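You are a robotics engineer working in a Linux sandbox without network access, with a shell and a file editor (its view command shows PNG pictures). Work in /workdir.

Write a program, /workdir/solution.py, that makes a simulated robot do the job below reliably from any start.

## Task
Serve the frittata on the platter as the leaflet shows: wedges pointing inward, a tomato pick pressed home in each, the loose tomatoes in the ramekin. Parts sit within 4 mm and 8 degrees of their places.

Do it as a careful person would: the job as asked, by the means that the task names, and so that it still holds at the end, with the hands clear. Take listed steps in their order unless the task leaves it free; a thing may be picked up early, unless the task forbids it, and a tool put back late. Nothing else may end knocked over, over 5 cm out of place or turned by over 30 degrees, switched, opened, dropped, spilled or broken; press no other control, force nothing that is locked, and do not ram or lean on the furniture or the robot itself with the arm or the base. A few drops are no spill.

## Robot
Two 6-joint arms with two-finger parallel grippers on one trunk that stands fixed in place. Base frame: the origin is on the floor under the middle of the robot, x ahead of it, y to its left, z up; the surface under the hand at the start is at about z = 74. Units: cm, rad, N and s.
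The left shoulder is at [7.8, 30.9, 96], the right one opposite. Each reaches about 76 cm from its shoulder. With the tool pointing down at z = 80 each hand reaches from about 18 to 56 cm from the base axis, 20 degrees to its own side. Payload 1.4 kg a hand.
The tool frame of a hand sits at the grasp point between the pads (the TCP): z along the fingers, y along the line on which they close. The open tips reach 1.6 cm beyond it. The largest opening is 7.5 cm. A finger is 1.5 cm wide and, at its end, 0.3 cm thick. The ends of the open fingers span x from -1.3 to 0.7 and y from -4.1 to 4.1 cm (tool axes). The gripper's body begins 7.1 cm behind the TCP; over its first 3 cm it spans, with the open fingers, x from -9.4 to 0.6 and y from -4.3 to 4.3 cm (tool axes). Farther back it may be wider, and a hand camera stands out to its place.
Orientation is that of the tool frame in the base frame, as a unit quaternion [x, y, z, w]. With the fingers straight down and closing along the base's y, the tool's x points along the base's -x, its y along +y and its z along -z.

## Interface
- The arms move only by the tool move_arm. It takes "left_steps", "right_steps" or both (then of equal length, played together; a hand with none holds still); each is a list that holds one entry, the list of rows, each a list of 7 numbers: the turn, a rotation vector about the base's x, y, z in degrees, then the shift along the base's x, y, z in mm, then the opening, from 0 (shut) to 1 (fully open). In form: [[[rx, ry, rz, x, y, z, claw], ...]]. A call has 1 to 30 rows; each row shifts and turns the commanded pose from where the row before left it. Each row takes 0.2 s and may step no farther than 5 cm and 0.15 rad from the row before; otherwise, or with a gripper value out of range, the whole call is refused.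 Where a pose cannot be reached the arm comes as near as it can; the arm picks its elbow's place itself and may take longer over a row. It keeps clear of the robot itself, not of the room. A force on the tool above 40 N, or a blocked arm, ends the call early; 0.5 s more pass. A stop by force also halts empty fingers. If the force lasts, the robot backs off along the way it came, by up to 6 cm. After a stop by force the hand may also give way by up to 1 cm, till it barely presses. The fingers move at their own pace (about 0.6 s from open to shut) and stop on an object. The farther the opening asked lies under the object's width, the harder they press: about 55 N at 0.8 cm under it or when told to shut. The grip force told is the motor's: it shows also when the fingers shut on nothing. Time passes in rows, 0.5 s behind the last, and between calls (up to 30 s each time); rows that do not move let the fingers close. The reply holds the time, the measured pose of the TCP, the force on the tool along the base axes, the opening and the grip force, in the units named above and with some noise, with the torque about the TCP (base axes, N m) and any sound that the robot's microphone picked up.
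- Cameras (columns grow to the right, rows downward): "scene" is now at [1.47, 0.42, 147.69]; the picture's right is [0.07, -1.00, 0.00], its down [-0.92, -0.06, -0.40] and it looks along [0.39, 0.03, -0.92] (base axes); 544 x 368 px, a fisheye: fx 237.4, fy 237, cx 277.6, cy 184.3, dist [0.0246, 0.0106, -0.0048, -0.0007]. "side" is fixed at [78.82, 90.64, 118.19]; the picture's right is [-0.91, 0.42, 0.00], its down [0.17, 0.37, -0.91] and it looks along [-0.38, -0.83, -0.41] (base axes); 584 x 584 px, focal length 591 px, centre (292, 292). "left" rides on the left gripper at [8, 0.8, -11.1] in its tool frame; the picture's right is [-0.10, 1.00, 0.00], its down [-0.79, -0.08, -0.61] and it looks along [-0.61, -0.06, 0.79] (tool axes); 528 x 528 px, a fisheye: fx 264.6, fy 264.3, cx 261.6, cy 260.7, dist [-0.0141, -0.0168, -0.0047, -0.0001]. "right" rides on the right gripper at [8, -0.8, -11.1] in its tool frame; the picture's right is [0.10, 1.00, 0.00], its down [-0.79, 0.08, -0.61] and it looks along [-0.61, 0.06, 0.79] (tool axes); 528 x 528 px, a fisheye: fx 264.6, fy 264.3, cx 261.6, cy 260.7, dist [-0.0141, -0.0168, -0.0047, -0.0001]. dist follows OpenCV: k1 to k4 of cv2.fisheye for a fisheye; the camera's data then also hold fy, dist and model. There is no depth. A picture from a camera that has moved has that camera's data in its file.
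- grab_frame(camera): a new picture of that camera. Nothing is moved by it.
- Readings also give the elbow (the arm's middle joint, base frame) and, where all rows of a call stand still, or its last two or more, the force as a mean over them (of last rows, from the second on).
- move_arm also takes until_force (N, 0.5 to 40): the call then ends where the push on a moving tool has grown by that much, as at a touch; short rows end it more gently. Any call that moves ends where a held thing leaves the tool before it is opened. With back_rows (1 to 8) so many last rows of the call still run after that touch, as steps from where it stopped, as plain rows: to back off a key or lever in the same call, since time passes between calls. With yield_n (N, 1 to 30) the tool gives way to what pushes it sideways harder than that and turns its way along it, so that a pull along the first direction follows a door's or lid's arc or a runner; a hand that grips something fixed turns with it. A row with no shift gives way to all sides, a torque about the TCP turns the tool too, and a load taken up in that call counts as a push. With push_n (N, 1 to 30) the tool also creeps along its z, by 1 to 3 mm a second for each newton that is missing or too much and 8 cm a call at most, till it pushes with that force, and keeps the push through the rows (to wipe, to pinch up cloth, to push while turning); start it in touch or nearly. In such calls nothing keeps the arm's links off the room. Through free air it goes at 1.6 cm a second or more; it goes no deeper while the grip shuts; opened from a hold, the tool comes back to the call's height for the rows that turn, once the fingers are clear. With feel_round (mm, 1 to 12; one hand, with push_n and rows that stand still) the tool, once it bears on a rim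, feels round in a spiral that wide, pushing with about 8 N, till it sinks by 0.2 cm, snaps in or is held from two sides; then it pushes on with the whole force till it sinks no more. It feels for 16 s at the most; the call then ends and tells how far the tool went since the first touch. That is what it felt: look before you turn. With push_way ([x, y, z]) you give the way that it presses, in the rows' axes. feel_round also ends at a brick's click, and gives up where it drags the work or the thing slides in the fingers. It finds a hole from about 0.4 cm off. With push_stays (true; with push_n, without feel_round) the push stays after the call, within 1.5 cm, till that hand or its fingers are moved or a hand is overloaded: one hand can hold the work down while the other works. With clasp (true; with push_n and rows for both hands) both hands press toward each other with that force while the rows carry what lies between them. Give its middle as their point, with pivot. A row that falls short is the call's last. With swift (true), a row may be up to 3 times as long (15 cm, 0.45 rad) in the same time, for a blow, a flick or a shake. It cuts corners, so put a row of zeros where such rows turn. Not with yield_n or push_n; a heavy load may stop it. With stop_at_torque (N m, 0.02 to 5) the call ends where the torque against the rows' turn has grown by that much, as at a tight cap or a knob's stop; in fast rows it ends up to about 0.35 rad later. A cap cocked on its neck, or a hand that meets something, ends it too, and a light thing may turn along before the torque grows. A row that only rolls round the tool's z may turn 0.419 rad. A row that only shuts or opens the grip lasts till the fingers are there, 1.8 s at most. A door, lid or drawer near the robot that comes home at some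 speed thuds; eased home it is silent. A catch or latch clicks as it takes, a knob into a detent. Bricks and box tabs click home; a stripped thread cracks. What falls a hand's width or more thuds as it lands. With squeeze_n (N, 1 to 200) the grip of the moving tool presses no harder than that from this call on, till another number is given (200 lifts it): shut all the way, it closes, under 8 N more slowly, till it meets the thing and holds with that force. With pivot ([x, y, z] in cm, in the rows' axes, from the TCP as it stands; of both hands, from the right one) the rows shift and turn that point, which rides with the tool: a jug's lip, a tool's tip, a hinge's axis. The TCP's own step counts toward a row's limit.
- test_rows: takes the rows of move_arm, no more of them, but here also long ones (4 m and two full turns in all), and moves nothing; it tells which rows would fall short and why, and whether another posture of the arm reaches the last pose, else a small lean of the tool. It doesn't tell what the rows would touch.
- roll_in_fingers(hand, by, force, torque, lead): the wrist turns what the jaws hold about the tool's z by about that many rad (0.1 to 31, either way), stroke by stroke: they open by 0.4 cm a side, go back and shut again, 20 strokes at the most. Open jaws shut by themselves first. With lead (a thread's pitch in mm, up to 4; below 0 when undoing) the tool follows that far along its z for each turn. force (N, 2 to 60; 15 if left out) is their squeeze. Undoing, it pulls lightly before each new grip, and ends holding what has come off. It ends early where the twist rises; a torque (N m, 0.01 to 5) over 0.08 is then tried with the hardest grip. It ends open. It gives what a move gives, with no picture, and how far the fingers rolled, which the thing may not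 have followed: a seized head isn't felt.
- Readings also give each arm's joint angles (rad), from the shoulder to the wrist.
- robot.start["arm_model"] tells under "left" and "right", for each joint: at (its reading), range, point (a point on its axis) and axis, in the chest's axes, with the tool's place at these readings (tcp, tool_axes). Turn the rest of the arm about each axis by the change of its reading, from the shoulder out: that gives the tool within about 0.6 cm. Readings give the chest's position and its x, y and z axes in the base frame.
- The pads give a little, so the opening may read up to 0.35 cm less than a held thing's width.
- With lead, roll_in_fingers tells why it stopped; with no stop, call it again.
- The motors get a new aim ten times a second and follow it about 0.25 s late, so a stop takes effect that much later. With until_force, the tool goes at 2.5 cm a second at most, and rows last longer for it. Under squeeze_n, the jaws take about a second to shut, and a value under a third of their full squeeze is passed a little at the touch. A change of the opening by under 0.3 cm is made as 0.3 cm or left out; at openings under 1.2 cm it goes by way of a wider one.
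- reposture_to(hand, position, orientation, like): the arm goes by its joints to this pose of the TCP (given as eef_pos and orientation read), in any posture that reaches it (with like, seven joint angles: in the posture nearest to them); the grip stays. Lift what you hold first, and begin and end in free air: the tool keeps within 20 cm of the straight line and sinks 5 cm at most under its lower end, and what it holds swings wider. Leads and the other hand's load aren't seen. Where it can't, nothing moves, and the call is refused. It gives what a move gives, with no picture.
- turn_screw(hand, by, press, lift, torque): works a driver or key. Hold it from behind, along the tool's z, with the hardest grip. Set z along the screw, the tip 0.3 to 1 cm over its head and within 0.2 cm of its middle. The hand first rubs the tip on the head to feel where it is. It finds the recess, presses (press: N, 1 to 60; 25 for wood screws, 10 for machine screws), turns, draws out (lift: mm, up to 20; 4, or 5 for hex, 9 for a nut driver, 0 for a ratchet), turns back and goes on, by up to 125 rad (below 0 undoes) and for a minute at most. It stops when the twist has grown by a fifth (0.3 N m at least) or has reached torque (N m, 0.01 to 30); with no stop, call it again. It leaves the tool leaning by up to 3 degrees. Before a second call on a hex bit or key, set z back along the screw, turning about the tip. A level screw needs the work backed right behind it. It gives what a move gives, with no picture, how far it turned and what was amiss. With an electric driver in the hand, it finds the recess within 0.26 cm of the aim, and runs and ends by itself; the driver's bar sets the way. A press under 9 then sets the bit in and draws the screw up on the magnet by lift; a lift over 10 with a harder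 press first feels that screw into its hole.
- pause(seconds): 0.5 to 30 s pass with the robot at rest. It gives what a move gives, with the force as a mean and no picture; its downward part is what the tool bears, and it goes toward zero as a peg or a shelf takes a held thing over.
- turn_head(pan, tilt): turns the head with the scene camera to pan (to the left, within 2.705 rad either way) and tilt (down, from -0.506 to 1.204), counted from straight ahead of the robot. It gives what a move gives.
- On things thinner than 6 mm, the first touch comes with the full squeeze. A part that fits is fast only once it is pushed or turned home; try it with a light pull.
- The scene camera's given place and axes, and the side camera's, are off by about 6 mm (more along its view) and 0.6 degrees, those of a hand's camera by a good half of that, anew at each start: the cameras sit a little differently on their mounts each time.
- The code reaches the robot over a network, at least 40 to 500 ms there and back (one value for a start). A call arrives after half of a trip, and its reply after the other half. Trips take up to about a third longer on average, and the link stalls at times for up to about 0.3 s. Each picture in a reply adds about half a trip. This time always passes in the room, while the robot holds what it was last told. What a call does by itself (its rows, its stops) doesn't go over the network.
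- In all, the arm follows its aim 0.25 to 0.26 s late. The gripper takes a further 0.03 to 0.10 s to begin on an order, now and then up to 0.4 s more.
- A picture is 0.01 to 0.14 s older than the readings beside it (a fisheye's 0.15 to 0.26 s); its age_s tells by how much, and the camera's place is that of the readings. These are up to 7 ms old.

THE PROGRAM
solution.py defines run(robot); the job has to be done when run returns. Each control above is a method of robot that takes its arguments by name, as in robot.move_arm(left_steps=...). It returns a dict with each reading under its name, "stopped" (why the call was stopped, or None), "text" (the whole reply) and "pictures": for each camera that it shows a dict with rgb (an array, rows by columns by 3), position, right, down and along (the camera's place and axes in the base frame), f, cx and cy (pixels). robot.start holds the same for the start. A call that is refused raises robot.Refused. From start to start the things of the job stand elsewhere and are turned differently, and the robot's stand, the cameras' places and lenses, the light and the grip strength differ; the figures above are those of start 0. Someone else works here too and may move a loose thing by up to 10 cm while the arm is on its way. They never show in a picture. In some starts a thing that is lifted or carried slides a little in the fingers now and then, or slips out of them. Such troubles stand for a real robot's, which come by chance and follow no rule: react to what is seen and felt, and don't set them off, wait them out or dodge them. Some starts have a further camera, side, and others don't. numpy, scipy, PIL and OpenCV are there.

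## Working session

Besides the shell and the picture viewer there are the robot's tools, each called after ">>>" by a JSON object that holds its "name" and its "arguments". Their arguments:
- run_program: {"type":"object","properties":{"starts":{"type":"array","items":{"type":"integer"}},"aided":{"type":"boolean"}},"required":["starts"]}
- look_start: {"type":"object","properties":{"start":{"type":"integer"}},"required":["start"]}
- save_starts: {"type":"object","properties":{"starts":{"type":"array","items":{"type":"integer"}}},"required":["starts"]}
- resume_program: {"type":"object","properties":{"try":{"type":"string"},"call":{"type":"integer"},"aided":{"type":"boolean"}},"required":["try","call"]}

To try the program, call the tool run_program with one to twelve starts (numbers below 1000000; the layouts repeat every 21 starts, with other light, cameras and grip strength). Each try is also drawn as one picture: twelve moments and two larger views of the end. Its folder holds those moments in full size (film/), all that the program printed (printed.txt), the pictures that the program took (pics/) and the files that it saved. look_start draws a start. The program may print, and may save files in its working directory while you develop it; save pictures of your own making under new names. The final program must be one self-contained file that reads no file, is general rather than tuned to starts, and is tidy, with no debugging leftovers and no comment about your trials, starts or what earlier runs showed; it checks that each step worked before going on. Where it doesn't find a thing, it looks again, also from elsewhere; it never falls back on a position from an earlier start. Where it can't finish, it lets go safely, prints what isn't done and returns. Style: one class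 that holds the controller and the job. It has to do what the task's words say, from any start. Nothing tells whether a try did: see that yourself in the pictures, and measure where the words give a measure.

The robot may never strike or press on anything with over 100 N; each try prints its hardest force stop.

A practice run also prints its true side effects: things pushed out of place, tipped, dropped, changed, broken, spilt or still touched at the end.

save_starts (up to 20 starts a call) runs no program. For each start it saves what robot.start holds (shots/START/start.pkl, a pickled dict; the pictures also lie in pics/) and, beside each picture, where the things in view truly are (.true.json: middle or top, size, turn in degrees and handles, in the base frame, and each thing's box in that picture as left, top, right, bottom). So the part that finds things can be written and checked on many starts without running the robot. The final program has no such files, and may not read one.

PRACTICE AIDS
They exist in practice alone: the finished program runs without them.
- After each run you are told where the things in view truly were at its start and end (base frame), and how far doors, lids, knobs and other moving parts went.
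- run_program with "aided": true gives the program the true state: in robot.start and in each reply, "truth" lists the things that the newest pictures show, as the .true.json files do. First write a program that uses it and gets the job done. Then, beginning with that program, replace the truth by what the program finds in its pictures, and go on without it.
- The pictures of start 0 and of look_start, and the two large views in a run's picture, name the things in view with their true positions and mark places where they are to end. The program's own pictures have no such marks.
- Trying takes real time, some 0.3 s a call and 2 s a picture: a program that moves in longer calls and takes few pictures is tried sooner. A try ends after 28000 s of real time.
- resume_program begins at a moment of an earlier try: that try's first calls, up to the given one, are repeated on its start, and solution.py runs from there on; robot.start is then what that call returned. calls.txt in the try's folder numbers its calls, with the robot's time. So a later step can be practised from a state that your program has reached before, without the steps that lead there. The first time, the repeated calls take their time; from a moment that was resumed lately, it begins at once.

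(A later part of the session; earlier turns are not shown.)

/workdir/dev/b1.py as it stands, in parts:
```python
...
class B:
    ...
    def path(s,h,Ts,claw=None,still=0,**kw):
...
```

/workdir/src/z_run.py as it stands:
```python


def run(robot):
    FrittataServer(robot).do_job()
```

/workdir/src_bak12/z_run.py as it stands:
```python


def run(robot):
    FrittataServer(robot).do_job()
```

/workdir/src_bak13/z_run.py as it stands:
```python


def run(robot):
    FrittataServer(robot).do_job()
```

>>> {"name": "run_program", "arguments": {"starts": [20,21,22,23,48,31,32,33,76,36,38,100]}}

```text
start 20: the program ran to its end; ended at 3366 s after 1436 calls; force stops 0; side effects: none; picture: runs/068_start20/film.png
truly, at the start (base frame, cm): serving platter middle [61.5, 6.0, 74.8], turned -90.0 degrees; salad ramekin middle [76.8, -17.1, 75.7], turned -2.0 degrees; salad tomato middle [53.0, -38.5, 75.2], turned -142.0 degrees; salad tomato middle [37.9, -37.3, 75.2], turned -78.0 degrees; salad tomato middle [64.9, -34.4, 75.2], turned 156.0 degrees; salad tomato middle [50.4, -31.5, 75.8], turned -17.0 degrees; frittata wedge middle [54.8, 45.3, 76.5], turned -10.0 degrees; frittata wedge middle [44.9, 38.5, 76.0], turned 21.0 degrees; frittata wedge middle [44.0, 29.7, 76.1], turned -6.0 degrees; frittata wedge middle [66.7, 49.9, 75.7], turned -36.0 degrees; frittata wedge middle [66.6, 37.5, 76.5], turned 19.0 degrees; frittata wedge middle [56.3, 29.0, 76.5], turned -32.0 degrees; tomato pick middle [39.6, 0.1, 75.2], turned 63.0 degrees; tomato pick middle [41.3, 13.7, 75.2], turned -47.0 degrees; tomato pick middle [40.8, -28.4, 75.2], turned 80.0 degrees; tomato pick middle [59.0, -36.6, 75.2], turned -71.0 degrees
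truly, at the end (base frame, cm): serving platter middle [43.8, 5.3, 74.8], turned -90.0 degrees; salad ramekin middle [43.9, 5.4, 76.5], turned 59.0 degrees; salad tomato middle [41.6, 5.2, 76.4], turned -41.0 degrees; salad tomato middle [45.6, 5.0, 76.4], turned -75.0 degrees; salad tomato middle [43.7, 3.3, 76.4], turned -123.0 degrees; salad tomato middle [43.7, 7.0, 76.4], turned 69.0 degrees; frittata wedge middle [35.9, 0.8, 76.1], turned -152.0 degrees; frittata wedge middle [51.6, 9.9, 76.1], turned 30.0 degrees; frittata wedge middle [51.6, 0.6, 76.1], turned -30.0 degrees; frittata wedge middle [35.7, 9.7, 76.1], turned 150.0 degrees; frittata wedge middle [43.6, 14.3, 76.1], turned 91.0 degrees; frittata wedge middle [43.7, -3.8, 76.1], turned -89.0 degrees; tomato pick middle [52.8, -0.1, 79.1], turned -92.0 degrees; tomato pick middle [43.6, 15.7, 79.1], turned -78.0 degrees; tomato pick middle [52.8, 10.6, 79.1], turned -110.0 degrees; tomato pick middle [34.5, 10.4, 79.1], turned -77.0 degrees
trying again: the grip on the wedge failed
trying again: the grip on the wedge failed
trying again: the grip on the wedge failed
trying again: the grip on the pick failed
trying again: the pick has shifted
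the frittata is served

start 21: the program ran to its end; ended at 2192 s after 912 calls; force stops 0; side effects: none; picture: runs/068_start21/film.png
truly, at the start (base frame, cm): serving platter middle [56.5, 1.0, 74.8], turned -90.0 degrees; salad ramekin middle [66.4, -20.9, 75.7], turned -93.0 degrees; salad tomato middle [32.6, 2.7, 75.2], turned 36.0 degrees; salad tomato middle [58.1, -42.7, 75.2], turned -22.0 degrees; salad tomato middle [44.0, -23.8, 75.8], turned 71.0 degrees; salad tomato middle [34.3, -22.5, 75.2], turned -154.0 degrees; frittata wedge middle [59.6, 46.8, 75.3], turned -39.0 degrees; frittata wedge middle [36.0, 16.8, 75.3], turned 3.0 degrees; frittata wedge middle [47.2, 22.0, 76.5], turned 0.0 degrees; frittata wedge middle [44.1, 40.5, 76.5], turned 3.0 degrees; frittata wedge middle [60.4, 30.0, 76.5], turned 180.0 degrees; frittata wedge middle [50.1, 31.3, 76.5], turned 103.0 degrees; tomato pick middle [36.0, -4.1, 75.2], turned 122.0 degrees; tomato pick middle [74.5, -30.0, 75.2], turned -27.0 degrees; tomato pick middle [31.9, -41.7, 75.2], turned -117.0 degrees; tomato pick middle [45.3, -43.2, 75.2], turned 87.0 degrees
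truly, at the end (base frame, cm): serving platter middle [42.6, 1.6, 74.8], turned -91.0 degrees; salad ramekin middle [42.7, 1.7, 76.5], turned -84.0 degrees; salad tomato middle [42.6, -0.2, 76.4], turned 1.0 degrees; salad tomato middle [40.9, 1.7, 76.4], turned 72.0 degrees; salad tomato middle [42.4, 3.6, 76.4], turned 138.0 degrees; salad tomato middle [44.5, 1.7, 76.4], turned 178.0 degrees; frittata wedge middle [34.7, 6.3, 76.1], turned 149.0 degrees; frittata wedge middle [34.6, -2.8, 76.1], turned -152.0 degrees; frittata wedge middle [50.3, -3.0, 76.1], turned -31.0 degrees; frittata wedge middle [50.4, 6.0, 76.1], turned 27.0 degrees; frittata wedge middle [42.5, 10.7, 76.1], turned 89.0 degrees; frittata wedge middle [42.3, -7.5, 76.1], turned -90.0 degrees; tomato pick middle [51.5, -3.8, 79.1], turned -103.0 degrees; tomato pick middle [33.3, -3.4, 79.1], turned -76.0 degrees; tomato pick middle [42.3, -8.9, 79.1], turned -125.0 degrees; tomato pick middle [42.6, 12.1, 79.1], turned -84.0 degrees
trying again: the hand is not on the rim
trying again: the tomato is not where it was
the frittata is served

start 22: the program ran to its end; ended at 8687 s after 3358 calls; force stops 0; side effects: fp wedge3 broken; fp wedge4 broken; fp pick4 broken; picture: runs/068_start22/film.png
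truly, at the start (base frame, cm): serving platter middle [56.5, -4.0, 74.8], turned -90.0 degrees; salad ramekin middle [73.6, -38.0, 75.7], turned -157.0 degrees; salad tomato middle [56.6, -42.0, 75.2], turned -119.0 degrees; salad tomato middle [36.6, -30.7, 75.2], turned 75.0 degrees; salad tomato middle [51.3, -46.7, 75.2], turned 21.0 degrees; salad tomato middle [30.7, -1.0, 75.2], turned 15.0 degrees; frittata wedge middle [50.5, 33.6, 76.5], turned 8.0 degrees; frittata wedge middle [49.6, 25.6, 76.5], turned -11.0 degrees; frittata wedge middle [51.3, 16.4, 76.5], turned 179.0 degrees; frittata wedge middle [59.8, 39.7, 76.2], turned 131.0 degrees; frittata wedge middle [71.8, 33.3, 76.1], turned 3.0 degrees; frittata wedge middle [67.9, 21.1, 76.5], turned -93.0 degrees; tomato pick middle [22.9, -17.7, 75.2], turned 100.0 degrees; tomato pick middle [43.9, -37.7, 75.8], turned 100.0 degrees; tomato pick middle [27.3, -44.0, 75.2], turned -165.0 degrees; tomato pick middle [42.4, -21.3, 75.8], turned 165.0 degrees
truly, at the end (base frame, cm): serving platter middle [42.5, -1.0, 74.8], turned -89.0 degrees; salad ramekin middle [42.5, -0.9, 76.5], turned -156.0 degrees; salad tomato middle [43.8, 1.0, 76.4], turned -59.0 degrees; salad tomato middle [44.8, -1.2, 76.4], turned 86.0 degrees; salad tomato middle [40.3, -1.6, 76.4], turned 29.0 degrees; salad tomato middle [42.3, -3.1, 76.4], turned 55.0 degrees; frittata wedge middle [42.1, 8.2, 76.1], turned 91.0 degrees; frittata wedge middle [50.4, -5.4, 76.1], turned -29.0 degrees; frittata wedge middle [50.3, 3.8, 76.1], turned 30.0 degrees; frittata wedge middle [34.7, -5.5, 76.1], turned -152.0 degrees; frittata wedge middle [42.6, -9.8, 76.1], turned -90.0 degrees; frittata wedge middle [34.6, 3.6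, 76.1], turned 153.0 degrees; tomato pick middle [51.6, -6.1, 79.1], turned -125.0 degrees; tomato pick middle [32.7, -46.6, 75.2], turned 159.0 degrees; tomato pick middle [42.1, 9.6, 79.1], turned 116.0 degrees; tomato pick middle [51.5, 4.5, 79.1], turned -67.0 degrees
trying again: stopped in row 8 (left hand): the held thing left the tool; the commanded pose is now the measured one
trying again: the wedge is not where it was
trying again: the wedge is not seen clearly
trying again: the pick has shifted
trying again: the pick has shifted
trying again: the pick is not seen in the hand
trying again: the grip on the wedge failed
trying again: the grip on the wedge failed
trying again: the grip on the wedge failed
trying again: the pick is not seen in the hand
trying again: stopped in row 12 (right hand): the held thing left the tool; the commanded pose is now the measured one
trying again: the wedge is not where it was
trying again: the wedge cannot be set down as it is held
trying again: the wedge is not where it was
trying again: the grip on the pick failed
trying again: the pick has shifted
trying again: the grip on the pick failed
trying again: the pick missed the hole
trying again: a pose was out of reach
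trying again: the pick missed the hole
trying again: stopped in row 9 (right hand): the held thing left the tool; the commanded pose is now the measured one
trying again: the wedge has shifted
trying again: the wedge is not seen clearly
trying again: the pick is not seen clearly
trying again: the pick missed the hole
trying again: the pick missed the hole
not in place: pick (2 of 6)

start 23: the program ran to its end; ended at 2833 s after 1118 calls; force stops 2, the hardest at 41 N; side effects: none; picture: runs/068_start23/film.png
truly, at the start (base frame, cm): serving platter middle [56.5, -9.0, 74.8], turned -90.0 degrees; salad ramekin middle [72.1, -37.5, 75.7], turned 57.0 degrees; salad tomato middle [38.9, -13.1, 75.2], turned -94.0 degrees; salad tomato middle [34.1, -28.8, 75.2], turned -178.0 degrees; salad tomato middle [63.5, -49.9, 75.2], turned 37.0 degrees; salad tomato middle [33.1, -34.7, 75.2], turned -100.0 degrees; frittata wedge middle [34.8, 4.1, 75.3], turned -66.0 degrees; frittata wedge middle [70.5, 20.3, 75.3], turned -116.0 degrees; frittata wedge middle [37.9, 18.9, 75.3], turned 81.0 degrees; frittata wedge middle [48.8, 20.1, 76.5], turned 90.0 degrees; frittata wedge middle [59.8, 13.7, 76.5], turned 155.0 degrees; frittata wedge middle [57.9, 37.5, 75.3], turned 154.0 degrees; tomato pick middle [47.6, -40.3, 75.2], turned -85.0 degrees; tomato pick middle [66.9, -27.8, 75.2], turned -75.0 degrees; tomato pick middle [30.7, -48.4, 75.2], turned -165.0 degrees; tomato pick middle [39.2, -26.2, 75.2], turned 79.0 degrees
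truly, at the end (base frame, cm): serving platter middle [42.9, -7.8, 74.8], turned -90.0 degrees; salad ramekin middle [42.9, -7.7, 76.5], turned 113.0 degrees; salad tomato middle [41.5, -6.6, 76.4], turned -149.0 degrees; salad tomato middle [41.7, -9.0, 76.4], turned 141.0 degrees; salad tomato middle [44.7, -8.6, 76.4], turned 16.0 degrees; salad tomato middle [44.0, -6.2, 76.4], turned -129.0 degrees; frittata wedge middle [50.7, -3.0, 76.1], turned 32.0 degrees; frittata wedge middle [34.9, -3.2, 76.1], turned 151.0 degrees; frittata wedge middle [50.7, -12.1, 76.1], turned -30.0 degrees; frittata wedge middle [42.8, -16.8, 76.1], turned -89.0 degrees; frittata wedge middle [42.7, 1.2, 76.1], turned 91.0 degrees; frittata wedge middle [35.1, -12.4, 76.1], turned -150.0 degrees; tomato pick middle [42.8, -18.2, 79.1], turned -112.0 degrees; tomato pick middle [33.9, -13.1, 79.1], turned -101.0 degrees; tomato pick middle [33.7, -2.5, 79.1], turned -64.0 degrees; tomato pick middle [51.9, -12.8, 79.1], turned -110.0 degrees
trying again: stopped in row 10 (right hand): the held thing left the tool; the commanded pose is now the measured one
trying again: the wedge is not where it was
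trying again: stopped in row 6 (left hand): the held thing left the tool; the commanded pose is now the measured one
trying again: stopped in row 6 (left hand): the force on the tool passed its limit at 40 N (the readings are from after the stop); the commanded pose is now the measured one
trying again: the wedge is not where it was
trying again: stopped in row 7 (left hand): the force on the tool passed its limit at 41 N (the readings are from after the stop); the commanded pose is now the measured one
trying again: stopped in row 5 (left hand): the held thing left the tool; the commanded pose is now the measured one
trying again: the wedge is not where it was
the frittata is served

start 48: the program ran to its end; ended at 1964 s after 843 calls; force stops 0; side effects: none; picture: runs/068_start48/film.png
truly, at the start (base frame, cm): serving platter middle [56.5, -4.0, 74.8], turned -90.0 degrees; salad ramekin middle [66.6, -25.5, 75.7], turned -89.0 degrees; salad tomato middle [46.1, -49.6, 75.2], turned 153.0 degrees; salad tomato middle [44.8, -37.2, 75.8], turned -167.0 degrees; salad tomato middle [38.4, -11.1, 75.2], turned 162.0 degrees; salad tomato middle [37.4, -15.9, 75.2], turned -18.0 degrees; frittata wedge middle [45.0, 35.8, 76.5], turned 23.0 degrees; frittata wedge middle [68.3, 35.8, 76.0], turned -150.0 degrees; frittata wedge middle [47.2, 17.0, 76.5], turned 0.0 degrees; frittata wedge middle [36.0, 10.8, 75.3], turned 57.0 degrees; frittata wedge middle [58.7, 22.3, 76.5], turned -42.0 degrees; frittata wedge middle [55.1, 43.6, 75.3], turned -84.0 degrees; tomato pick middle [45.7, -31.4, 75.8], turned -65.0 degrees; tomato pick middle [29.7, -23.6, 75.2], turned 108.0 degrees; tomato pick middle [67.3, -36.3, 75.2], turned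 94.0 degrees; tomato pick middle [34.2, -30.3, 75.2], turned 156.0 degrees
truly, at the end (base frame, cm): serving platter middle [43.0, -2.9, 74.8], turned -89.0 degrees; salad ramekin middle [43.0, -2.9, 76.5], turned -19.0 degrees; salad tomato middle [44.4, -2.8, 76.4], turned -141.0 degrees; salad tomato middle [43.1, -0.7, 76.4], turned -80.0 degrees; salad tomato middle [41.4, -2.9, 76.4], turned 179.0 degrees; salad tomato middle [43.0, -5.2, 76.4], turned 94.0 degrees; frittata wedge middle [50.8, 1.9, 76.1], turned 32.0 degrees; frittata wedge middle [42.7, 6.3, 76.1], turned 92.0 degrees; frittata wedge middle [50.9, -7.3, 76.1], turned -30.0 degrees; frittata wedge middle [35.2, 1.5, 76.1], turned 151.0 degrees; frittata wedge middle [43.2, -11.9, 76.1], turned -88.0 degrees; frittata wedge middle [35.2, -7.4, 76.1], turned -150.0 degrees; tomato pick middle [43.2, -13.3, 79.1], turned -133.0 degrees; tomato pick middle [52.0, 2.6, 79.1], turned -101.0 degrees; tomato pick middle [52.1, -8.0, 79.1], turned -157.0 degrees; tomato pick middle [33.9, 2.2, 79.1], turned -86.0 degrees
trying again: the pick does not turn in the fingers
the frittata is served

start 31: the program ran to its end; ended at 6926 s after 2763 calls; force stops 0; side effects: fp wedge1 broken; picture: runs/068_start31/film.png
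truly, at the start (base frame, cm): serving platter middle [56.5, 1.0, 74.8], turned -90.0 degrees; salad ramekin middle [80.8, -26.6, 75.7], turned 169.0 degrees; salad tomato middle [36.3, -20.1, 75.2], turned 81.0 degrees; salad tomato middle [22.0, -28.3, 75.2], turned -154.0 degrees; salad tomato middle [34.2, -28.8, 75.2], turned -122.0 degrees; salad tomato middle [66.4, -16.5, 75.2], turned -63.0 degrees; frittata wedge middle [53.8, 38.5, 76.5], turned 165.0 degrees; frittata wedge middle [34.8, 12.2, 75.3], turned 7.0 degrees; frittata wedge middle [33.6, -0.1, 75.3], turned 20.0 degrees; frittata wedge middle [38.5, 30.8, 75.3], turned 88.0 degrees; frittata wedge middle [68.4, 40.1, 76.3], turned 29.0 degrees; frittata wedge middle [56.4, 27.1, 76.5], turned -161.0 degrees; tomato pick middle [66.7, -36.4, 75.2], turned 99.0 degrees; tomato pick middle [52.5, -41.5, 75.2], turned -77.0 degrees; tomato pick middle [47.5, -21.6, 75.2], turned -47.0 degrees; tomato pick middle [64.4, -23.2, 75.2], turned 67.0 degrees
truly, at the end (base frame, cm): serving platter middle [43.2, 0.6, 74.8], turned -98.0 degrees; salad ramekin middle [43.2, 0.7, 76.5], turned 178.0 degrees; salad tomato middle [43.6, 2.5, 76.4], turned 152.0 degrees; salad tomato middle [43.0, -1.1, 76.4], turned -82.0 degrees; salad tomato middle [41.4, 0.9, 76.4], turned -153.0 degrees; salad tomato middle [45.0, 0.5, 76.4], turned -93.0 degrees; frittata wedge middle [44.4, 9.6, 76.1], turned 82.0 degrees; frittata wedge middle [35.0, -2.7, 76.0], turned -156.0 degrees; frittata wedge middle [50.4, -5.0, 76.1], turned -39.0 degrees; frittata wedge middle [51.7, 4.1, 76.0], turned 23.0 degrees; frittata wedge middle [35.9, 6.2, 76.1], turned 142.0 degrees; frittata wedge middle [42.1, -8.4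, 76.1], turned -98.0 degrees; tomato pick middle [44.6, 11.0, 79.1], turned -143.0 degrees; tomato pick middle [41.9, -9.8, 79.1], turned -100.0 degrees; tomato pick middle [34.8, 7.0, 79.1], turned -93.0 degrees; tomato pick middle [51.5, -5.9, 79.1], turned -166.0 degrees
trying again: the hand is not on the rim
trying again: the hand is not on the rim
trying again: the hand is not on the rim
trying again: the wedge is not where it was
trying again: the wedge is not where it was
trying again: the wedge is not where it was
trying again: the wedge is not where it was
trying again: the pick missed the hole
trying again: the pick missed the hole
trying again: the pick missed the hole
trying again: the pick missed the hole
trying again: the pick missed the hole
trying again: the pick missed the hole
trying again: the pick missed the hole
trying again: the pick missed the hole
trying again: the pick missed the hole
trying again: the pick missed the hole
trying again: the pick missed the hole
trying again: the pick missed the hole
trying again: the pick missed the hole
trying again: the pick missed the hole
not in place: pick (1 of 6)

start 32: the program ran to its end; ended at 2734 s after 1002 calls; force stops 0; side effects: fp wedge3 broken; picture: runs/068_start32/film.png
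truly, at the start (base frame, cm): serving platter middle [56.5, 6.0, 74.8], turned -90.0 degrees; salad ramekin middle [66.8, -22.4, 75.7], turned 82.0 degrees; salad tomato middle [67.4, -12.9, 75.2], turned 47.0 degrees; salad tomato middle [24.9, -5.7, 75.2], turned -22.0 degrees; salad tomato middle [38.7, -14.8, 75.2], turned -151.0 degrees; salad tomato middle [35.5, -23.4, 75.2], turned -96.0 degrees; frittata wedge middle [51.1, 49.6, 76.5], turned -94.0 degrees; frittata wedge middle [46.9, 34.3, 76.5], turned 0.0 degrees; frittata wedge middle [36.5, 8.5, 75.3], turned 105.0 degrees; frittata wedge middle [60.4, 38.9, 76.5], turned -115.0 degrees; frittata wedge middle [69.2, 45.0, 75.3], turned -91.0 degrees; frittata wedge middle [34.5, 21.7, 75.3], turned -40.0 degrees; tomato pick middle [43.6, -36.0, 75.2], turned -66.0 degrees; tomato pick middle [48.6, -18.9, 75.2], turned -9.0 degrees; tomato pick middle [65.5, -33.4, 75.2], turned -37.0 degrees; tomato pick middle [55.4, -30.2, 75.2], turned 176.0 degrees
truly, at the end (base frame, cm): serving platter middle [42.8, 6.4, 74.8], turned -89.0 degrees; salad ramekin middle [42.7, 6.4, 76.5], turned 151.0 degrees; salad tomato middle [41.0, 6.4, 76.4], turned 33.0 degrees; salad tomato middle [42.3, 8.5, 76.4], turned 14.0 degrees; salad tomato middle [44.6, 6.4, 76.4], turned -114.0 degrees; salad tomato middle [42.9, 4.6, 76.4], turned 20.0 degrees; frittata wedge middle [50.4, 11.1, 76.1], turned 32.0 degrees; frittata wedge middle [50.7, 2.1, 76.1], turned -30.0 degrees; frittata wedge middle [42.8, -2.6, 76.1], turned -89.0 degrees; frittata wedge middle [34.9, 1.7, 76.1], turned -150.0 degrees; frittata wedge middle [34.7, 10.8, 76.1], turned 151.0 degrees; frittata wedge middle [42.4, 15.5,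 76.1], turned 92.0 degrees; tomato pick middle [51.9, 1.4, 79.1], turned -82.0 degrees; tomato pick middle [33.7, 1.0, 79.1], turned -48.0 degrees; tomato pick middle [51.6, 11.9, 79.1], turned -130.0 degrees; tomato pick middle [42.8, -4.0, 79.1], turned -92.0 degrees
trying again: the hand is not on the rim
the frittata is served

start 33: the program ran to its end; ended at 3071 s after 1223 calls; force stops 1, the hardest at 40 N; side effects: fp wedge5 broken; picture: runs/068_start33/film.png
truly, at the start (base frame, cm): serving platter middle [56.5, -4.0, 74.8], turned -90.0 degrees; salad ramekin middle [70.9, -38.5, 75.7], turned -26.0 degrees; salad tomato middle [55.5, -49.1, 75.2], turned 81.0 degrees; salad tomato middle [48.6, -24.4, 75.2], turned 100.0 degrees; salad tomato middle [38.0, -23.0, 75.2], turned -82.0 degrees; salad tomato middle [30.3, -25.1, 75.2], turned -41.0 degrees; frittata wedge middle [51.9, 35.5, 76.5], turned -9.0 degrees; frittata wedge middle [72.8, 27.1, 75.7], turned -132.0 degrees; frittata wedge middle [34.5, 2.0, 75.3], turned -77.0 degrees; frittata wedge middle [41.4, 32.0, 75.3], turned 58.0 degrees; frittata wedge middle [63.9, 38.7, 76.1], turned -131.0 degrees; frittata wedge middle [67.5, 18.4, 76.7], turned -1.0 degrees; tomato pick middle [46.2, -40.6, 75.8], turned 38.0 degrees; tomato pick middle [47.4, -29.4, 75.2], turned -113.0 degrees; tomato pick middle [33.4, -8.6, 75.2], turned -147.0 degrees; tomato pick middle [31.5, -16.9, 75.2], turned 49.0 degrees
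truly, at the end (base frame, cm): serving platter middle [42.3, -2.0, 74.8], turned -92.0 degrees; salad ramekin middle [42.3, -2.0, 76.5], turned -16.0 degrees; salad tomato middle [44.1, -2.0, 76.4], turned 159.0 degrees; salad tomato middle [40.3, -2.0, 76.4], turned 107.0 degrees; salad tomato middle [42.4, -0.3, 76.4], turned -70.0 degrees; salad tomato middle [42.3, -4.2, 76.4], turned -60.0 degrees; frittata wedge middle [49.9, -7.0, 76.1], turned -31.0 degrees; frittata wedge middle [34.5, 2.7, 76.1], turned 149.0 degrees; frittata wedge middle [50.2, 2.2, 76.1], turned 29.0 degrees; frittata wedge middle [41.9, -11.0, 76.1], turned -91.0 degrees; frittata wedge middle [34.1, -6.3, 76.1], turned -153.0 degrees; frittata wedge middle [42.5, 7.0, 76.1], turned 87.0 degrees; tomato pick middle [51.4, 2.9, 79.1], turned -108.0 degrees; tomato pick middle [33.3, 3.4, 79.1], turned -86.0 degrees; tomato pick middle [51.1, -7.7, 79.1], turned -110.0 degrees; tomato pick middle [42.5, 8.4, 79.1], turned -91.0 degrees
trying again: stopped in row 7 (right hand): the force on the tool passed its limit at 40 N (the readings are from after the stop); the commanded pose is now the measured one
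trying again: the pick does not turn in the fingers
trying again: the wedge is not where it was
trying again: stopped in row 7 (left hand): the held thing left the tool; the commanded pose is now the measured one
the frittata is served

start 76: the program ran to its end; ended at 3700 s after 1399 calls; force stops 0; side effects: none; picture: runs/068_start76/film.png
truly, at the start (base frame, cm): serving platter middle [56.5, 1.0, 74.8], turned -90.0 degrees; salad ramekin middle [67.0, -22.5, 75.7], turned -90.0 degrees; salad tomato middle [32.6, -25.6, 75.2], turned 88.0 degrees; salad tomato middle [35.2, -17.2, 75.2], turned 16.0 degrees; salad tomato middle [38.9, -28.2, 75.2], turned -42.0 degrees; salad tomato middle [66.3, -32.6, 75.2], turned -107.0 degrees; frittata wedge middle [63.1, 47.5, 75.3], turned -91.0 degrees; frittata wedge middle [47.4, 31.9, 76.5], turned -166.0 degrees; frittata wedge middle [47.2, 22.0, 76.5], turned 0.0 degrees; frittata wedge middle [54.8, 44.7, 76.0], turned -68.0 degrees; frittata wedge middle [60.4, 30.0, 76.5], turned 180.0 degrees; frittata wedge middle [34.7, 18.5, 75.3], turned 22.0 degrees; tomato pick middle [49.0, -16.7, 75.2], turned 46.0 degrees; tomato pick middle [78.8, -30.1, 75.2], turned 36.0 degrees; tomato pick middle [53.1, -43.3, 75.2], turned 27.0 degrees; tomato pick middle [63.7, -39.4, 75.2], turned 139.0 degrees
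truly, at the end (base frame, cm): serving platter middle [42.9, 1.3, 74.8], turned -90.0 degrees; salad ramekin middle [42.9, 1.3, 76.5], turned -21.0 degrees; salad tomato middle [44.6, 1.4, 76.4], turned 39.0 degrees; salad tomato middle [42.9, 3.2, 76.4], turned 18.0 degrees; salad tomato middle [42.8, -0.5, 76.4], turned 9.0 degrees; salad tomato middle [40.6, 1.2, 76.4], turned -101.0 degrees; frittata wedge middle [34.8, 5.8, 76.1], turned 150.0 degrees; frittata wedge middle [50.7, 5.8, 76.1], turned 28.0 degrees; frittata wedge middle [42.6, -7.7, 76.1], turned -91.0 degrees; frittata wedge middle [35.0, -3.2, 76.1], turned -150.0 degrees; frittata wedge middle [42.8, 10.5, 76.1], turned 90.0 degrees; frittata wedge middle [50.6, -3.2, 76.1], turned -30.0 degrees; tomato pick middle [42.6, -9.1, 79.1], turned -99.0 degrees; tomato pick middle [33.8, -3.9, 79.1], turned -71.0 degrees; tomato pick middle [51.9, -3.9, 79.1], turned -117.0 degrees; tomato pick middle [33.6, 6.5, 79.1], turned -70.0 degrees
trying again: the hand is not on the rim
trying again: the pick missed the hole
trying again: the wedge is not where it was
trying again: the wedge is not where it was
trying again: the wedge is not where it was
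trying again: the pick has shifted
trying again: stopped in row 7 (left hand): the held thing left the tool; the commanded pose is now the measured one
the frittata is served

start 36: the program ran to its end; ended at 2600 s after 982 calls; force stops 0; side effects: none; picture: runs/068_start36/film.png
truly, at the start (base frame, cm): serving platter middle [56.5, 1.0, 74.8], turned -90.0 degrees; salad ramekin middle [66.2, -25.4, 75.7], turned 25.0 degrees; salad tomato middle [36.0, -10.7, 75.2], turned -97.0 degrees; salad tomato middle [37.3, -1.3, 75.2], turned -86.0 degrees; salad tomato middle [53.1, -42.1, 75.2], turned 105.0 degrees; salad tomato middle [58.0, -40.8, 75.2], turned -163.0 degrees; frittata wedge middle [59.0, 44.6, 75.9], turned -63.0 degrees; frittata wedge middle [51.4, 29.6, 76.5], turned 1.0 degrees; frittata wedge middle [36.5, 23.1, 75.3], turned 87.0 degrees; frittata wedge middle [70.9, 37.3, 76.3], turned -67.0 degrees; frittata wedge middle [62.5, 23.8, 76.5], turned -56.0 degrees; frittata wedge middle [34.1, 12.0, 75.3], turned -51.0 degrees; tomato pick middle [49.9, -13.5, 75.6], turned 45.0 degrees; tomato pick middle [68.9, -38.0, 75.2], turned 66.0 degrees; tomato pick middle [34.8, -29.5, 75.2], turned 130.0 degrees; tomato pick middle [39.3, -24.8, 75.2], turned -166.0 degrees
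truly, at the end (base frame, cm): serving platter middle [42.4, 1.0, 74.8], turned -92.0 degrees; salad ramekin middle [42.5, 1.0, 76.5], turned 91.0 degrees; salad tomato middle [40.8, 1.1, 76.4], turned -172.0 degrees; salad tomato middle [42.5, -0.9, 76.4], turned -96.0 degrees; salad tomato middle [42.7, 2.9, 76.4], turned -177.0 degrees; salad tomato middle [44.2, 0.8, 76.4], turned 176.0 degrees; frittata wedge middle [42.8, 10.1, 76.1], turned 88.0 degrees; frittata wedge middle [42.1, -8.1, 76.1], turned -91.0 degrees; frittata wedge middle [50.1, -3.7, 76.1], turned -33.0 degrees; frittata wedge middle [34.7, 5.9, 76.1], turned 148.0 degrees; frittata wedge middle [50.4, 5.4, 76.1], turned 29.0 degrees; frittata wedge middle [34.4, -3.1, 76.1], turned -151.0 degrees; tomato pick middle [42.1, -9.5, 79.1], turned 78.0 degrees; tomato pick middle [33.2, -3.8, 79.1], turned -44.0 degrees; tomato pick middle [51.3, -4.4, 79.1], turned -100.0 degrees; tomato pick middle [42.8, 11.5, 79.1], turned 45.0 degrees
trying again: the hand is not on the rim
trying again: the wedge cannot be set down as it is held
trying again: the wedge is not where it was
trying again: the pick missed the hole
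trying again: the wedge has shifted
trying again: the pick has shifted
the frittata is served

start 38: the program ran to its end; ended at 2766 s after 974 calls; force stops 0; side effects: none; picture: runs/068_start38/film.png
truly, at the start (base frame, cm): serving platter middle [56.5, 1.0, 74.8], turned -90.0 degrees; salad ramekin middle [66.6, -21.4, 75.7], turned 148.0 degrees; salad tomato middle [30.2, -17.5, 75.2], turned -161.0 degrees; salad tomato middle [36.8, -1.6, 75.2], turned 53.0 degrees; salad tomato middle [58.7, -36.5, 75.2], turned 55.0 degrees; salad tomato middle [73.6, -35.2, 75.2], turned 63.0 degrees; frittata wedge middle [48.6, 39.7, 76.5], turned -160.0 degrees; frittata wedge middle [37.5, 32.1, 75.3], turned -96.0 degrees; frittata wedge middle [35.4, 17.4, 75.3], turned -42.0 degrees; frittata wedge middle [47.5, 28.6, 76.5], turned 16.0 degrees; frittata wedge middle [64.7, 23.9, 76.5], turned 72.0 degrees; frittata wedge middle [63.8, 45.0, 75.3], turned 146.0 degrees; tomato pick middle [34.8, 6.6, 75.2], turned 38.0 degrees; tomato pick middle [47.7, -33.3, 75.2], turned 62.0 degrees; tomato pick middle [45.9, -27.5, 75.8], turned -87.0 degrees; tomato pick middle [39.0, -19.6, 75.2], turned 157.0 degrees
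truly, at the end (base frame, cm): serving platter middle [42.4, 1.2, 74.8], turned -90.0 degrees; salad ramekin middle [42.5, 1.3, 76.5], turned -163.0 degrees; salad tomato middle [44.8, 1.2, 76.4], turned 147.0 degrees; salad tomato middle [40.7, 1.2, 76.4], turned 9.0 degrees; salad tomato middle [42.3, 3.6, 76.4], turned 161.0 degrees; salad tomato middle [42.6, -0.4, 76.4], turned 142.0 degrees; frittata wedge middle [34.7, -3.2, 76.1], turned -150.0 degrees; frittata wedge middle [42.4, -7.9, 76.1], turned -88.0 degrees; frittata wedge middle [50.3, 5.9, 76.1], turned 30.0 degrees; frittata wedge middle [50.3, -3.2, 76.1], turned -29.0 degrees; frittata wedge middle [34.3, 5.7, 76.1], turned 150.0 degrees; frittata wedge middle [42.3, 10.3, 76.1], turned 91.0 degrees; tomato pick middle [51.5, -3.9, 79.1], turned -96.0 degrees; tomato pick middle [33.5, -3.9, 79.1], turned -29.0 degrees; tomato pick middle [51.5, 6.6, 79.1], turned -99.0 degrees; tomato pick middle [33.1, 6.4, 79.1], turned 35.0 degrees
trying again: the hand is not on the rim
the frittata is served

start 100: the program ran to its end; ended at 6481 s after 2747 calls; force stops 0; side effects: fp pick0 broken; fp pick4 broken; fp rack was pushed out of place; picture: runs/068_start100/film.png
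truly, at the start (base frame, cm): serving platter middle [56.5, -4.0, 74.8], turned -90.0 degrees; salad ramekin middle [67.7, -25.4, 75.7], turned -174.0 degrees; salad tomato middle [65.4, -33.3, 75.2], turned -99.0 degrees; salad tomato middle [73.8, -33.8, 75.2], turned 43.0 degrees; salad tomato middle [46.8, -28.2, 75.8], turned 82.0 degrees; salad tomato middle [33.9, -33.6, 75.2], turned 12.0 degrees; frittata wedge middle [54.3, 39.8, 75.4], turned -151.0 degrees; frittata wedge middle [38.3, 25.4, 75.3], turned 95.0 degrees; frittata wedge middle [33.8, 9.2, 75.3], turned -1.0 degrees; frittata wedge middle [68.2, 25.8, 76.5], turned -73.0 degrees; frittata wedge middle [62.1, 42.5, 75.3], turned -88.0 degrees; frittata wedge middle [63.0, 16.5, 76.5], turned -177.0 degrees; tomato pick middle [43.2, -46.2, 75.2], turned 79.0 degrees; tomato pick middle [25.7, -41.4, 75.2], turned 36.0 degrees; tomato pick middle [28.5, -12.2, 75.2], turned -48.0 degrees; tomato pick middle [53.5, -43.1, 75.2], turned 59.0 degrees
truly, at the end (base frame, cm): serving platter middle [41.3, -4.3, 74.8], turned -88.0 degrees; salad ramekin middle [41.2, -4.3, 76.5], turned 177.0 degrees; salad tomato middle [39.3, -4.3, 76.4], turned -79.0 degrees; salad tomato middle [41.4, -5.9, 76.4], turned 119.0 degrees; salad tomato middle [43.1, -4.2, 76.4], turned 99.0 degrees; salad tomato middle [41.0, -2.5, 76.4], turned 86.0 degrees; frittata wedge middle [41.5, -13.4, 76.1], turned -86.0 degrees; frittata wedge middle [40.8, 4.7, 76.1], turned 93.0 degrees; frittata wedge middle [49.4, -8.6, 76.1], turned -28.0 degrees; frittata wedge middle [33.2, -0.1, 76.1], turned 152.0 degrees; frittata wedge middle [33.6, -9.1, 76.1], turned -148.0 degrees; frittata wedge middle [49.0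, 0.7, 76.1], turned 32.0 degrees; tomato pick middle [50.6, -9.2, 79.1], turned -35.0 degrees; tomato pick middle [31.9, 0.6, 79.1], turned -74.0 degrees; tomato pick middle [43.9, -23.7, 75.2], turned 165.0 degrees; tomato pick middle [40.8, 6.1, 79.1], turned 28.0 degrees
trying again: the hand is not on the rim
trying again: the wedge is not where it was
trying again: the wedge is not where it was
trying again: the wedge is not where it was
trying again: a pose was out of reach
trying again: the pick missed the hole
trying again: the pick missed the hole
trying again: the pick missed the hole
trying again: the pick missed the hole
trying again: the pick missed the hole
trying again: the pick missed the hole
trying again: the pick missed the hole
trying again: the pick missed the hole
trying again: the pick missed the hole
trying again: the pick missed the hole
trying again: the pick missed the hole
trying again: the pick missed the hole
not in place: pick (2 of 6)
```

```bash
cd /workdir; ls runs/068_start32; ls runs/068_start32/pics | head -5; ls runs/068_start32/pics | wc -l; cat runs/068_start32/pics/$(ls runs/068_start32/pics | grep json | sed -n 30p) | head -c 700; echo; head -3 runs/068_start32/calls.txt; df -h /workdir | tail -1; nproc
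```

```text
calls.txt
film
film.png
pics
printed.txt
solution.py
000_left.json
000_left.png
000_right.json
000_right.png
000_scene.json
504
{"position": [26.59, 62.7, 89.86], "right": [0.9124, 0.4092, 0.0095], "down": [0.251, -0.5778, 0.7765], "along": [0.3232, -0.7061, -0.63], "f": 264.6, "cx": 261.6, "cy": 260.7, "fy": 264.3, "dist": [-0.0141, -0.0168, -0.0047, -0.0001], "model": "fisheye", "age_s": 0.248}
1 4.9 s move_arm
2 8.0 s move_arm
3 11.1 s move_arm
/dev/vda        252G   19G   63G  23% /
2
```

View /workdir/runs/068_start32/film.png

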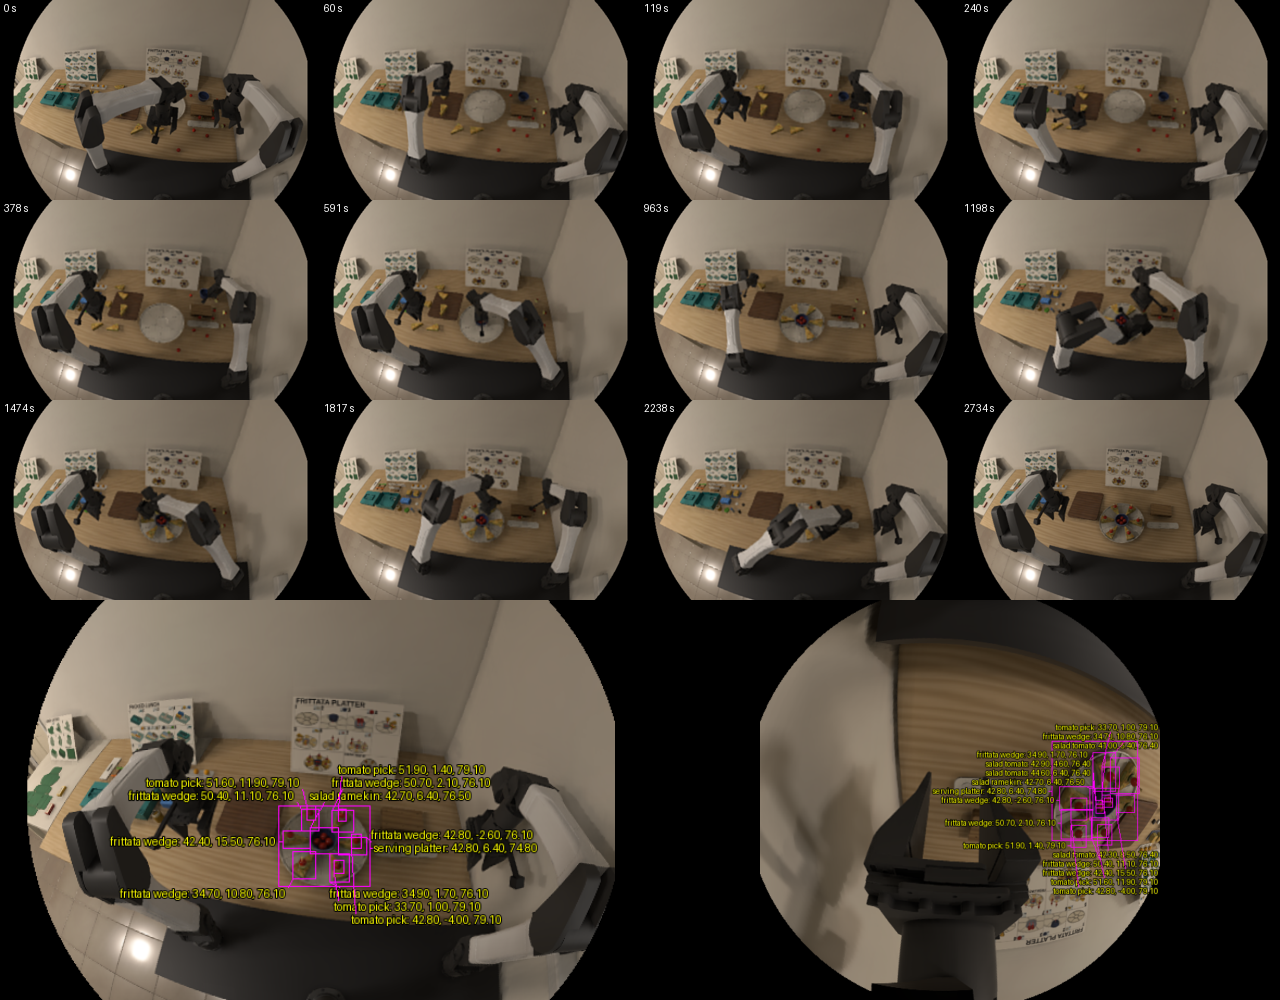

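```bash
cd /workdir; ls -l --time-style=full-iso runs/068_*/film.png runs/068_start20/solution.py | awk '{print $7,$9}' | cut -c1-8,19-; python - <<'EOF'
import glob,os,json
for r in ('32','33'):
    P=sorted(glob.glob('/workdir/runs/068_start%s/pics/*.png'%r)); print(r,len(P),[os.path.basename(p) for p in P[100:106]])
    L=[l.split() for l in open('/workdir/runs/068_start%s/calls.txt'%r) if l[0].isdigit()]
    print(len(L), L[300:304])
EOF
sed -n 1,140p src/d_plan.py | sed -n 1,82p
```

```text
00:00:00 runs/068_start100/film.png
00:00:00 runs/068_start20/film.png
19:02:23 runs/068_start20/solution.py
00:00:00 runs/068_start21/film.png
00:00:00 runs/068_start22/film.png
00:00:00 runs/068_start23/film.png
00:00:00 runs/068_start31/film.png
00:00:00 runs/068_start32/film.png
00:00:00 runs/068_start33/film.png
00:00:00 runs/068_start36/film.png
00:00:00 runs/068_start38/film.png
00:00:00 runs/068_start48/film.png
00:00:00 runs/068_start76/film.png
32 252 ['366_left.png', '369_left.png', '371_left.png', '378_left.png', '380_left.png', '384_left.png']
1002 [['301', '781.4', 's', 'move_arm'], ['302', '785.5', 's', 'move_arm'], ['303', '785.9', 's', 'grab_frame'], ['304', '789.3', 's', 'move_arm']]
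33 290 ['1288_right.png', '1290_right.png', '1293_right.png', '132_right.png', '138_right.png', '143_right.png']
1223 [['301', '784.5', 's', 'move_arm'], ['302', '784.8', 's', 'grab_frame'], ['303', '787.7', 's', 'move_arm'], ['304', '790.5', 's', 'move_arm']]


# ---------------------------------------------------------------- planning

HOVER = 4.5
TILTS = deg(np.r_[-45:30:7.5, 30:48:4, 49:60:2])
FLIPS = np.array([0, np.pi])
RIM_GAP = 2.0
CORNERS = 3.85
FLARE = deg(15)


def strain(arm, q):
    """What speaks against postures for coming near a joint's stop or the end of the reach; infinite beyond it.

    A plan that is made with an empty hand keeps some room for how the grasp turns out.
    """
    room = joint_room(arm, q) + 0.05 * bool(arm.load)
    return np.where(room < 0, np.inf, 12 * np.maximum(0.25 - room, 0) ** 2 + 5 * np.maximum(0.8 - q[..., 2], 0) ** 2)


def crowding(room):
    return np.where(room < 0.05, np.inf, 6 * np.maximum(0.8 - room, 0) ** 2)


def raised(arm, tool, height):
    """The pose from which the hand comes down to this one. A wedge comes tip first, past the ramekin's flaring rim."""
    if not arm.load:
        return backed(tool, height)
    return shifted(tool, height * (UP + 0.3 * (arm.load.kind == "wedge") * rot(tool) @ arm.held[:3, 0]))


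def entry_strain(arm, tools):
    above = strain(arm, joint_angles(arm, backed(tools, HOVER)))
    return strain(arm, joint_angles(arm, tools)) + 0.3 * (np.minimum(above, 10) if arm.load else above)


def entry_room(scene, arm, tools, gaps):
    """The least room around the hand on its way down to these poses; the fingertips alone rule out most of them."""
    gaps = gaps + np.zeros(len(tools))
    room = room_around(scene, hand_points(tools, gaps, HAND[HAND[:, 2] > 0])).min(-1)
    for height in 0, 1, 2.5:
        k = room > -0.1
        room[k] = np.minimum(room[k], clearance(scene, arm, joint_angles(arm, backed(tools[k], height)), gaps[k]) + 0.15 * height)
    return room


def without(scene, *things):
    return Record(things=but(scene.things, *things), field=scene.field, lane=scene.lane)


def cheapest(costs, surcharge):
    """The index and the total of the best choice, where the surcharge is too slow to be reckoned for all."""
    order = np.argsort(costs)[:np.isfinite(costs).sum()]
    best, least = None, np.inf
    for first in range(0, len(order), 200):
        chunk = order[first:first + 200]
        if costs[chunk[0]] >= least - 0.05:
            break
        totals = costs[chunk] + surcharge(chunk)
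        if totals.min() < least:
            best, least = chunk[totals.argmin()], totals.min()
    return best, least


def on_its_side(thing):
    return thing.kind == "wedge" and abs(thing.pose[2, 2]) < 0.6


def tip_angle(held):
    """How far a held pick's tip points from the fingers' way toward the camera."""
    return np.arctan2(-held[..., 0, 2], -held[..., 2, 2])


def pinches_slice(held):
    """Whether fingers that close on a pick's tomato would meet the slice under it first."""
    x, y, z = np.moveaxis(apply(held, ring(1.33, -1.28, 24)), -1, 0)
    front, back = (np.interp(-z, -FINGER[:, 0], FINGER[:, i]) for i in (1, 2))
    return ((np.abs(y) > 1.1) & (z < 1.7) & (x < front + 0.1) & (x > back - 0.1)).any(-1)


def grasps(thing):
```

```bash
cd /workdir; ls; ls runs | tail -20; wc -l src/*; cat dev/cfg.json; cat mk.sh
```

```text
dev
lg.sh
mk.sh
mon.sh
mon.txt
ov.py
pics
rs.sh
runs
sh.py
shots
solution.py
src
src_bak1
src_bak10
src_bak11
src_bak12
src_bak13
src_bak2
src_bak3
src_bak4
src_bak5
src_bak6
src_bak7
src_bak8
src_bak9
start0
sub.py
tk.sh
tl.py
v
065_start30
065_start35
065_start39
066_start35
067_start28
067_start30
067_start35
067_start39
068_start100
068_start20
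068_start21
068_start22
068_start23
068_start31
068_start32
068_start33
068_start36
068_start38
068_start48
068_start76
   420 src/a_geometry.py
   267 src/b_views.py
   291 src/b_wfind.py
    90 src/c_room.py
   445 src/d_plan.py
   217 src/e_motion.py
   164 src/f_look.py
   232 src/g_handle.py
   213 src/h_job.py
     4 src/z_run.py
  2343 total
{"steps":70,"fails":10}
#!/bin/bash
# mk.sh [wrapper]: builds lib.py (no run) and solution.py
cd /workdir; cat src/[a-y]_*.py > dev/lib.py
if [ -n "$1" ]; then cat dev/lib.py dev/wrap_$1.py > solution.py; else cat dev/lib.py src/z_run.py > solution.py; fi
python -c "import ast;ast.parse(open('solution.py').read())"; wc -l solution.py
```

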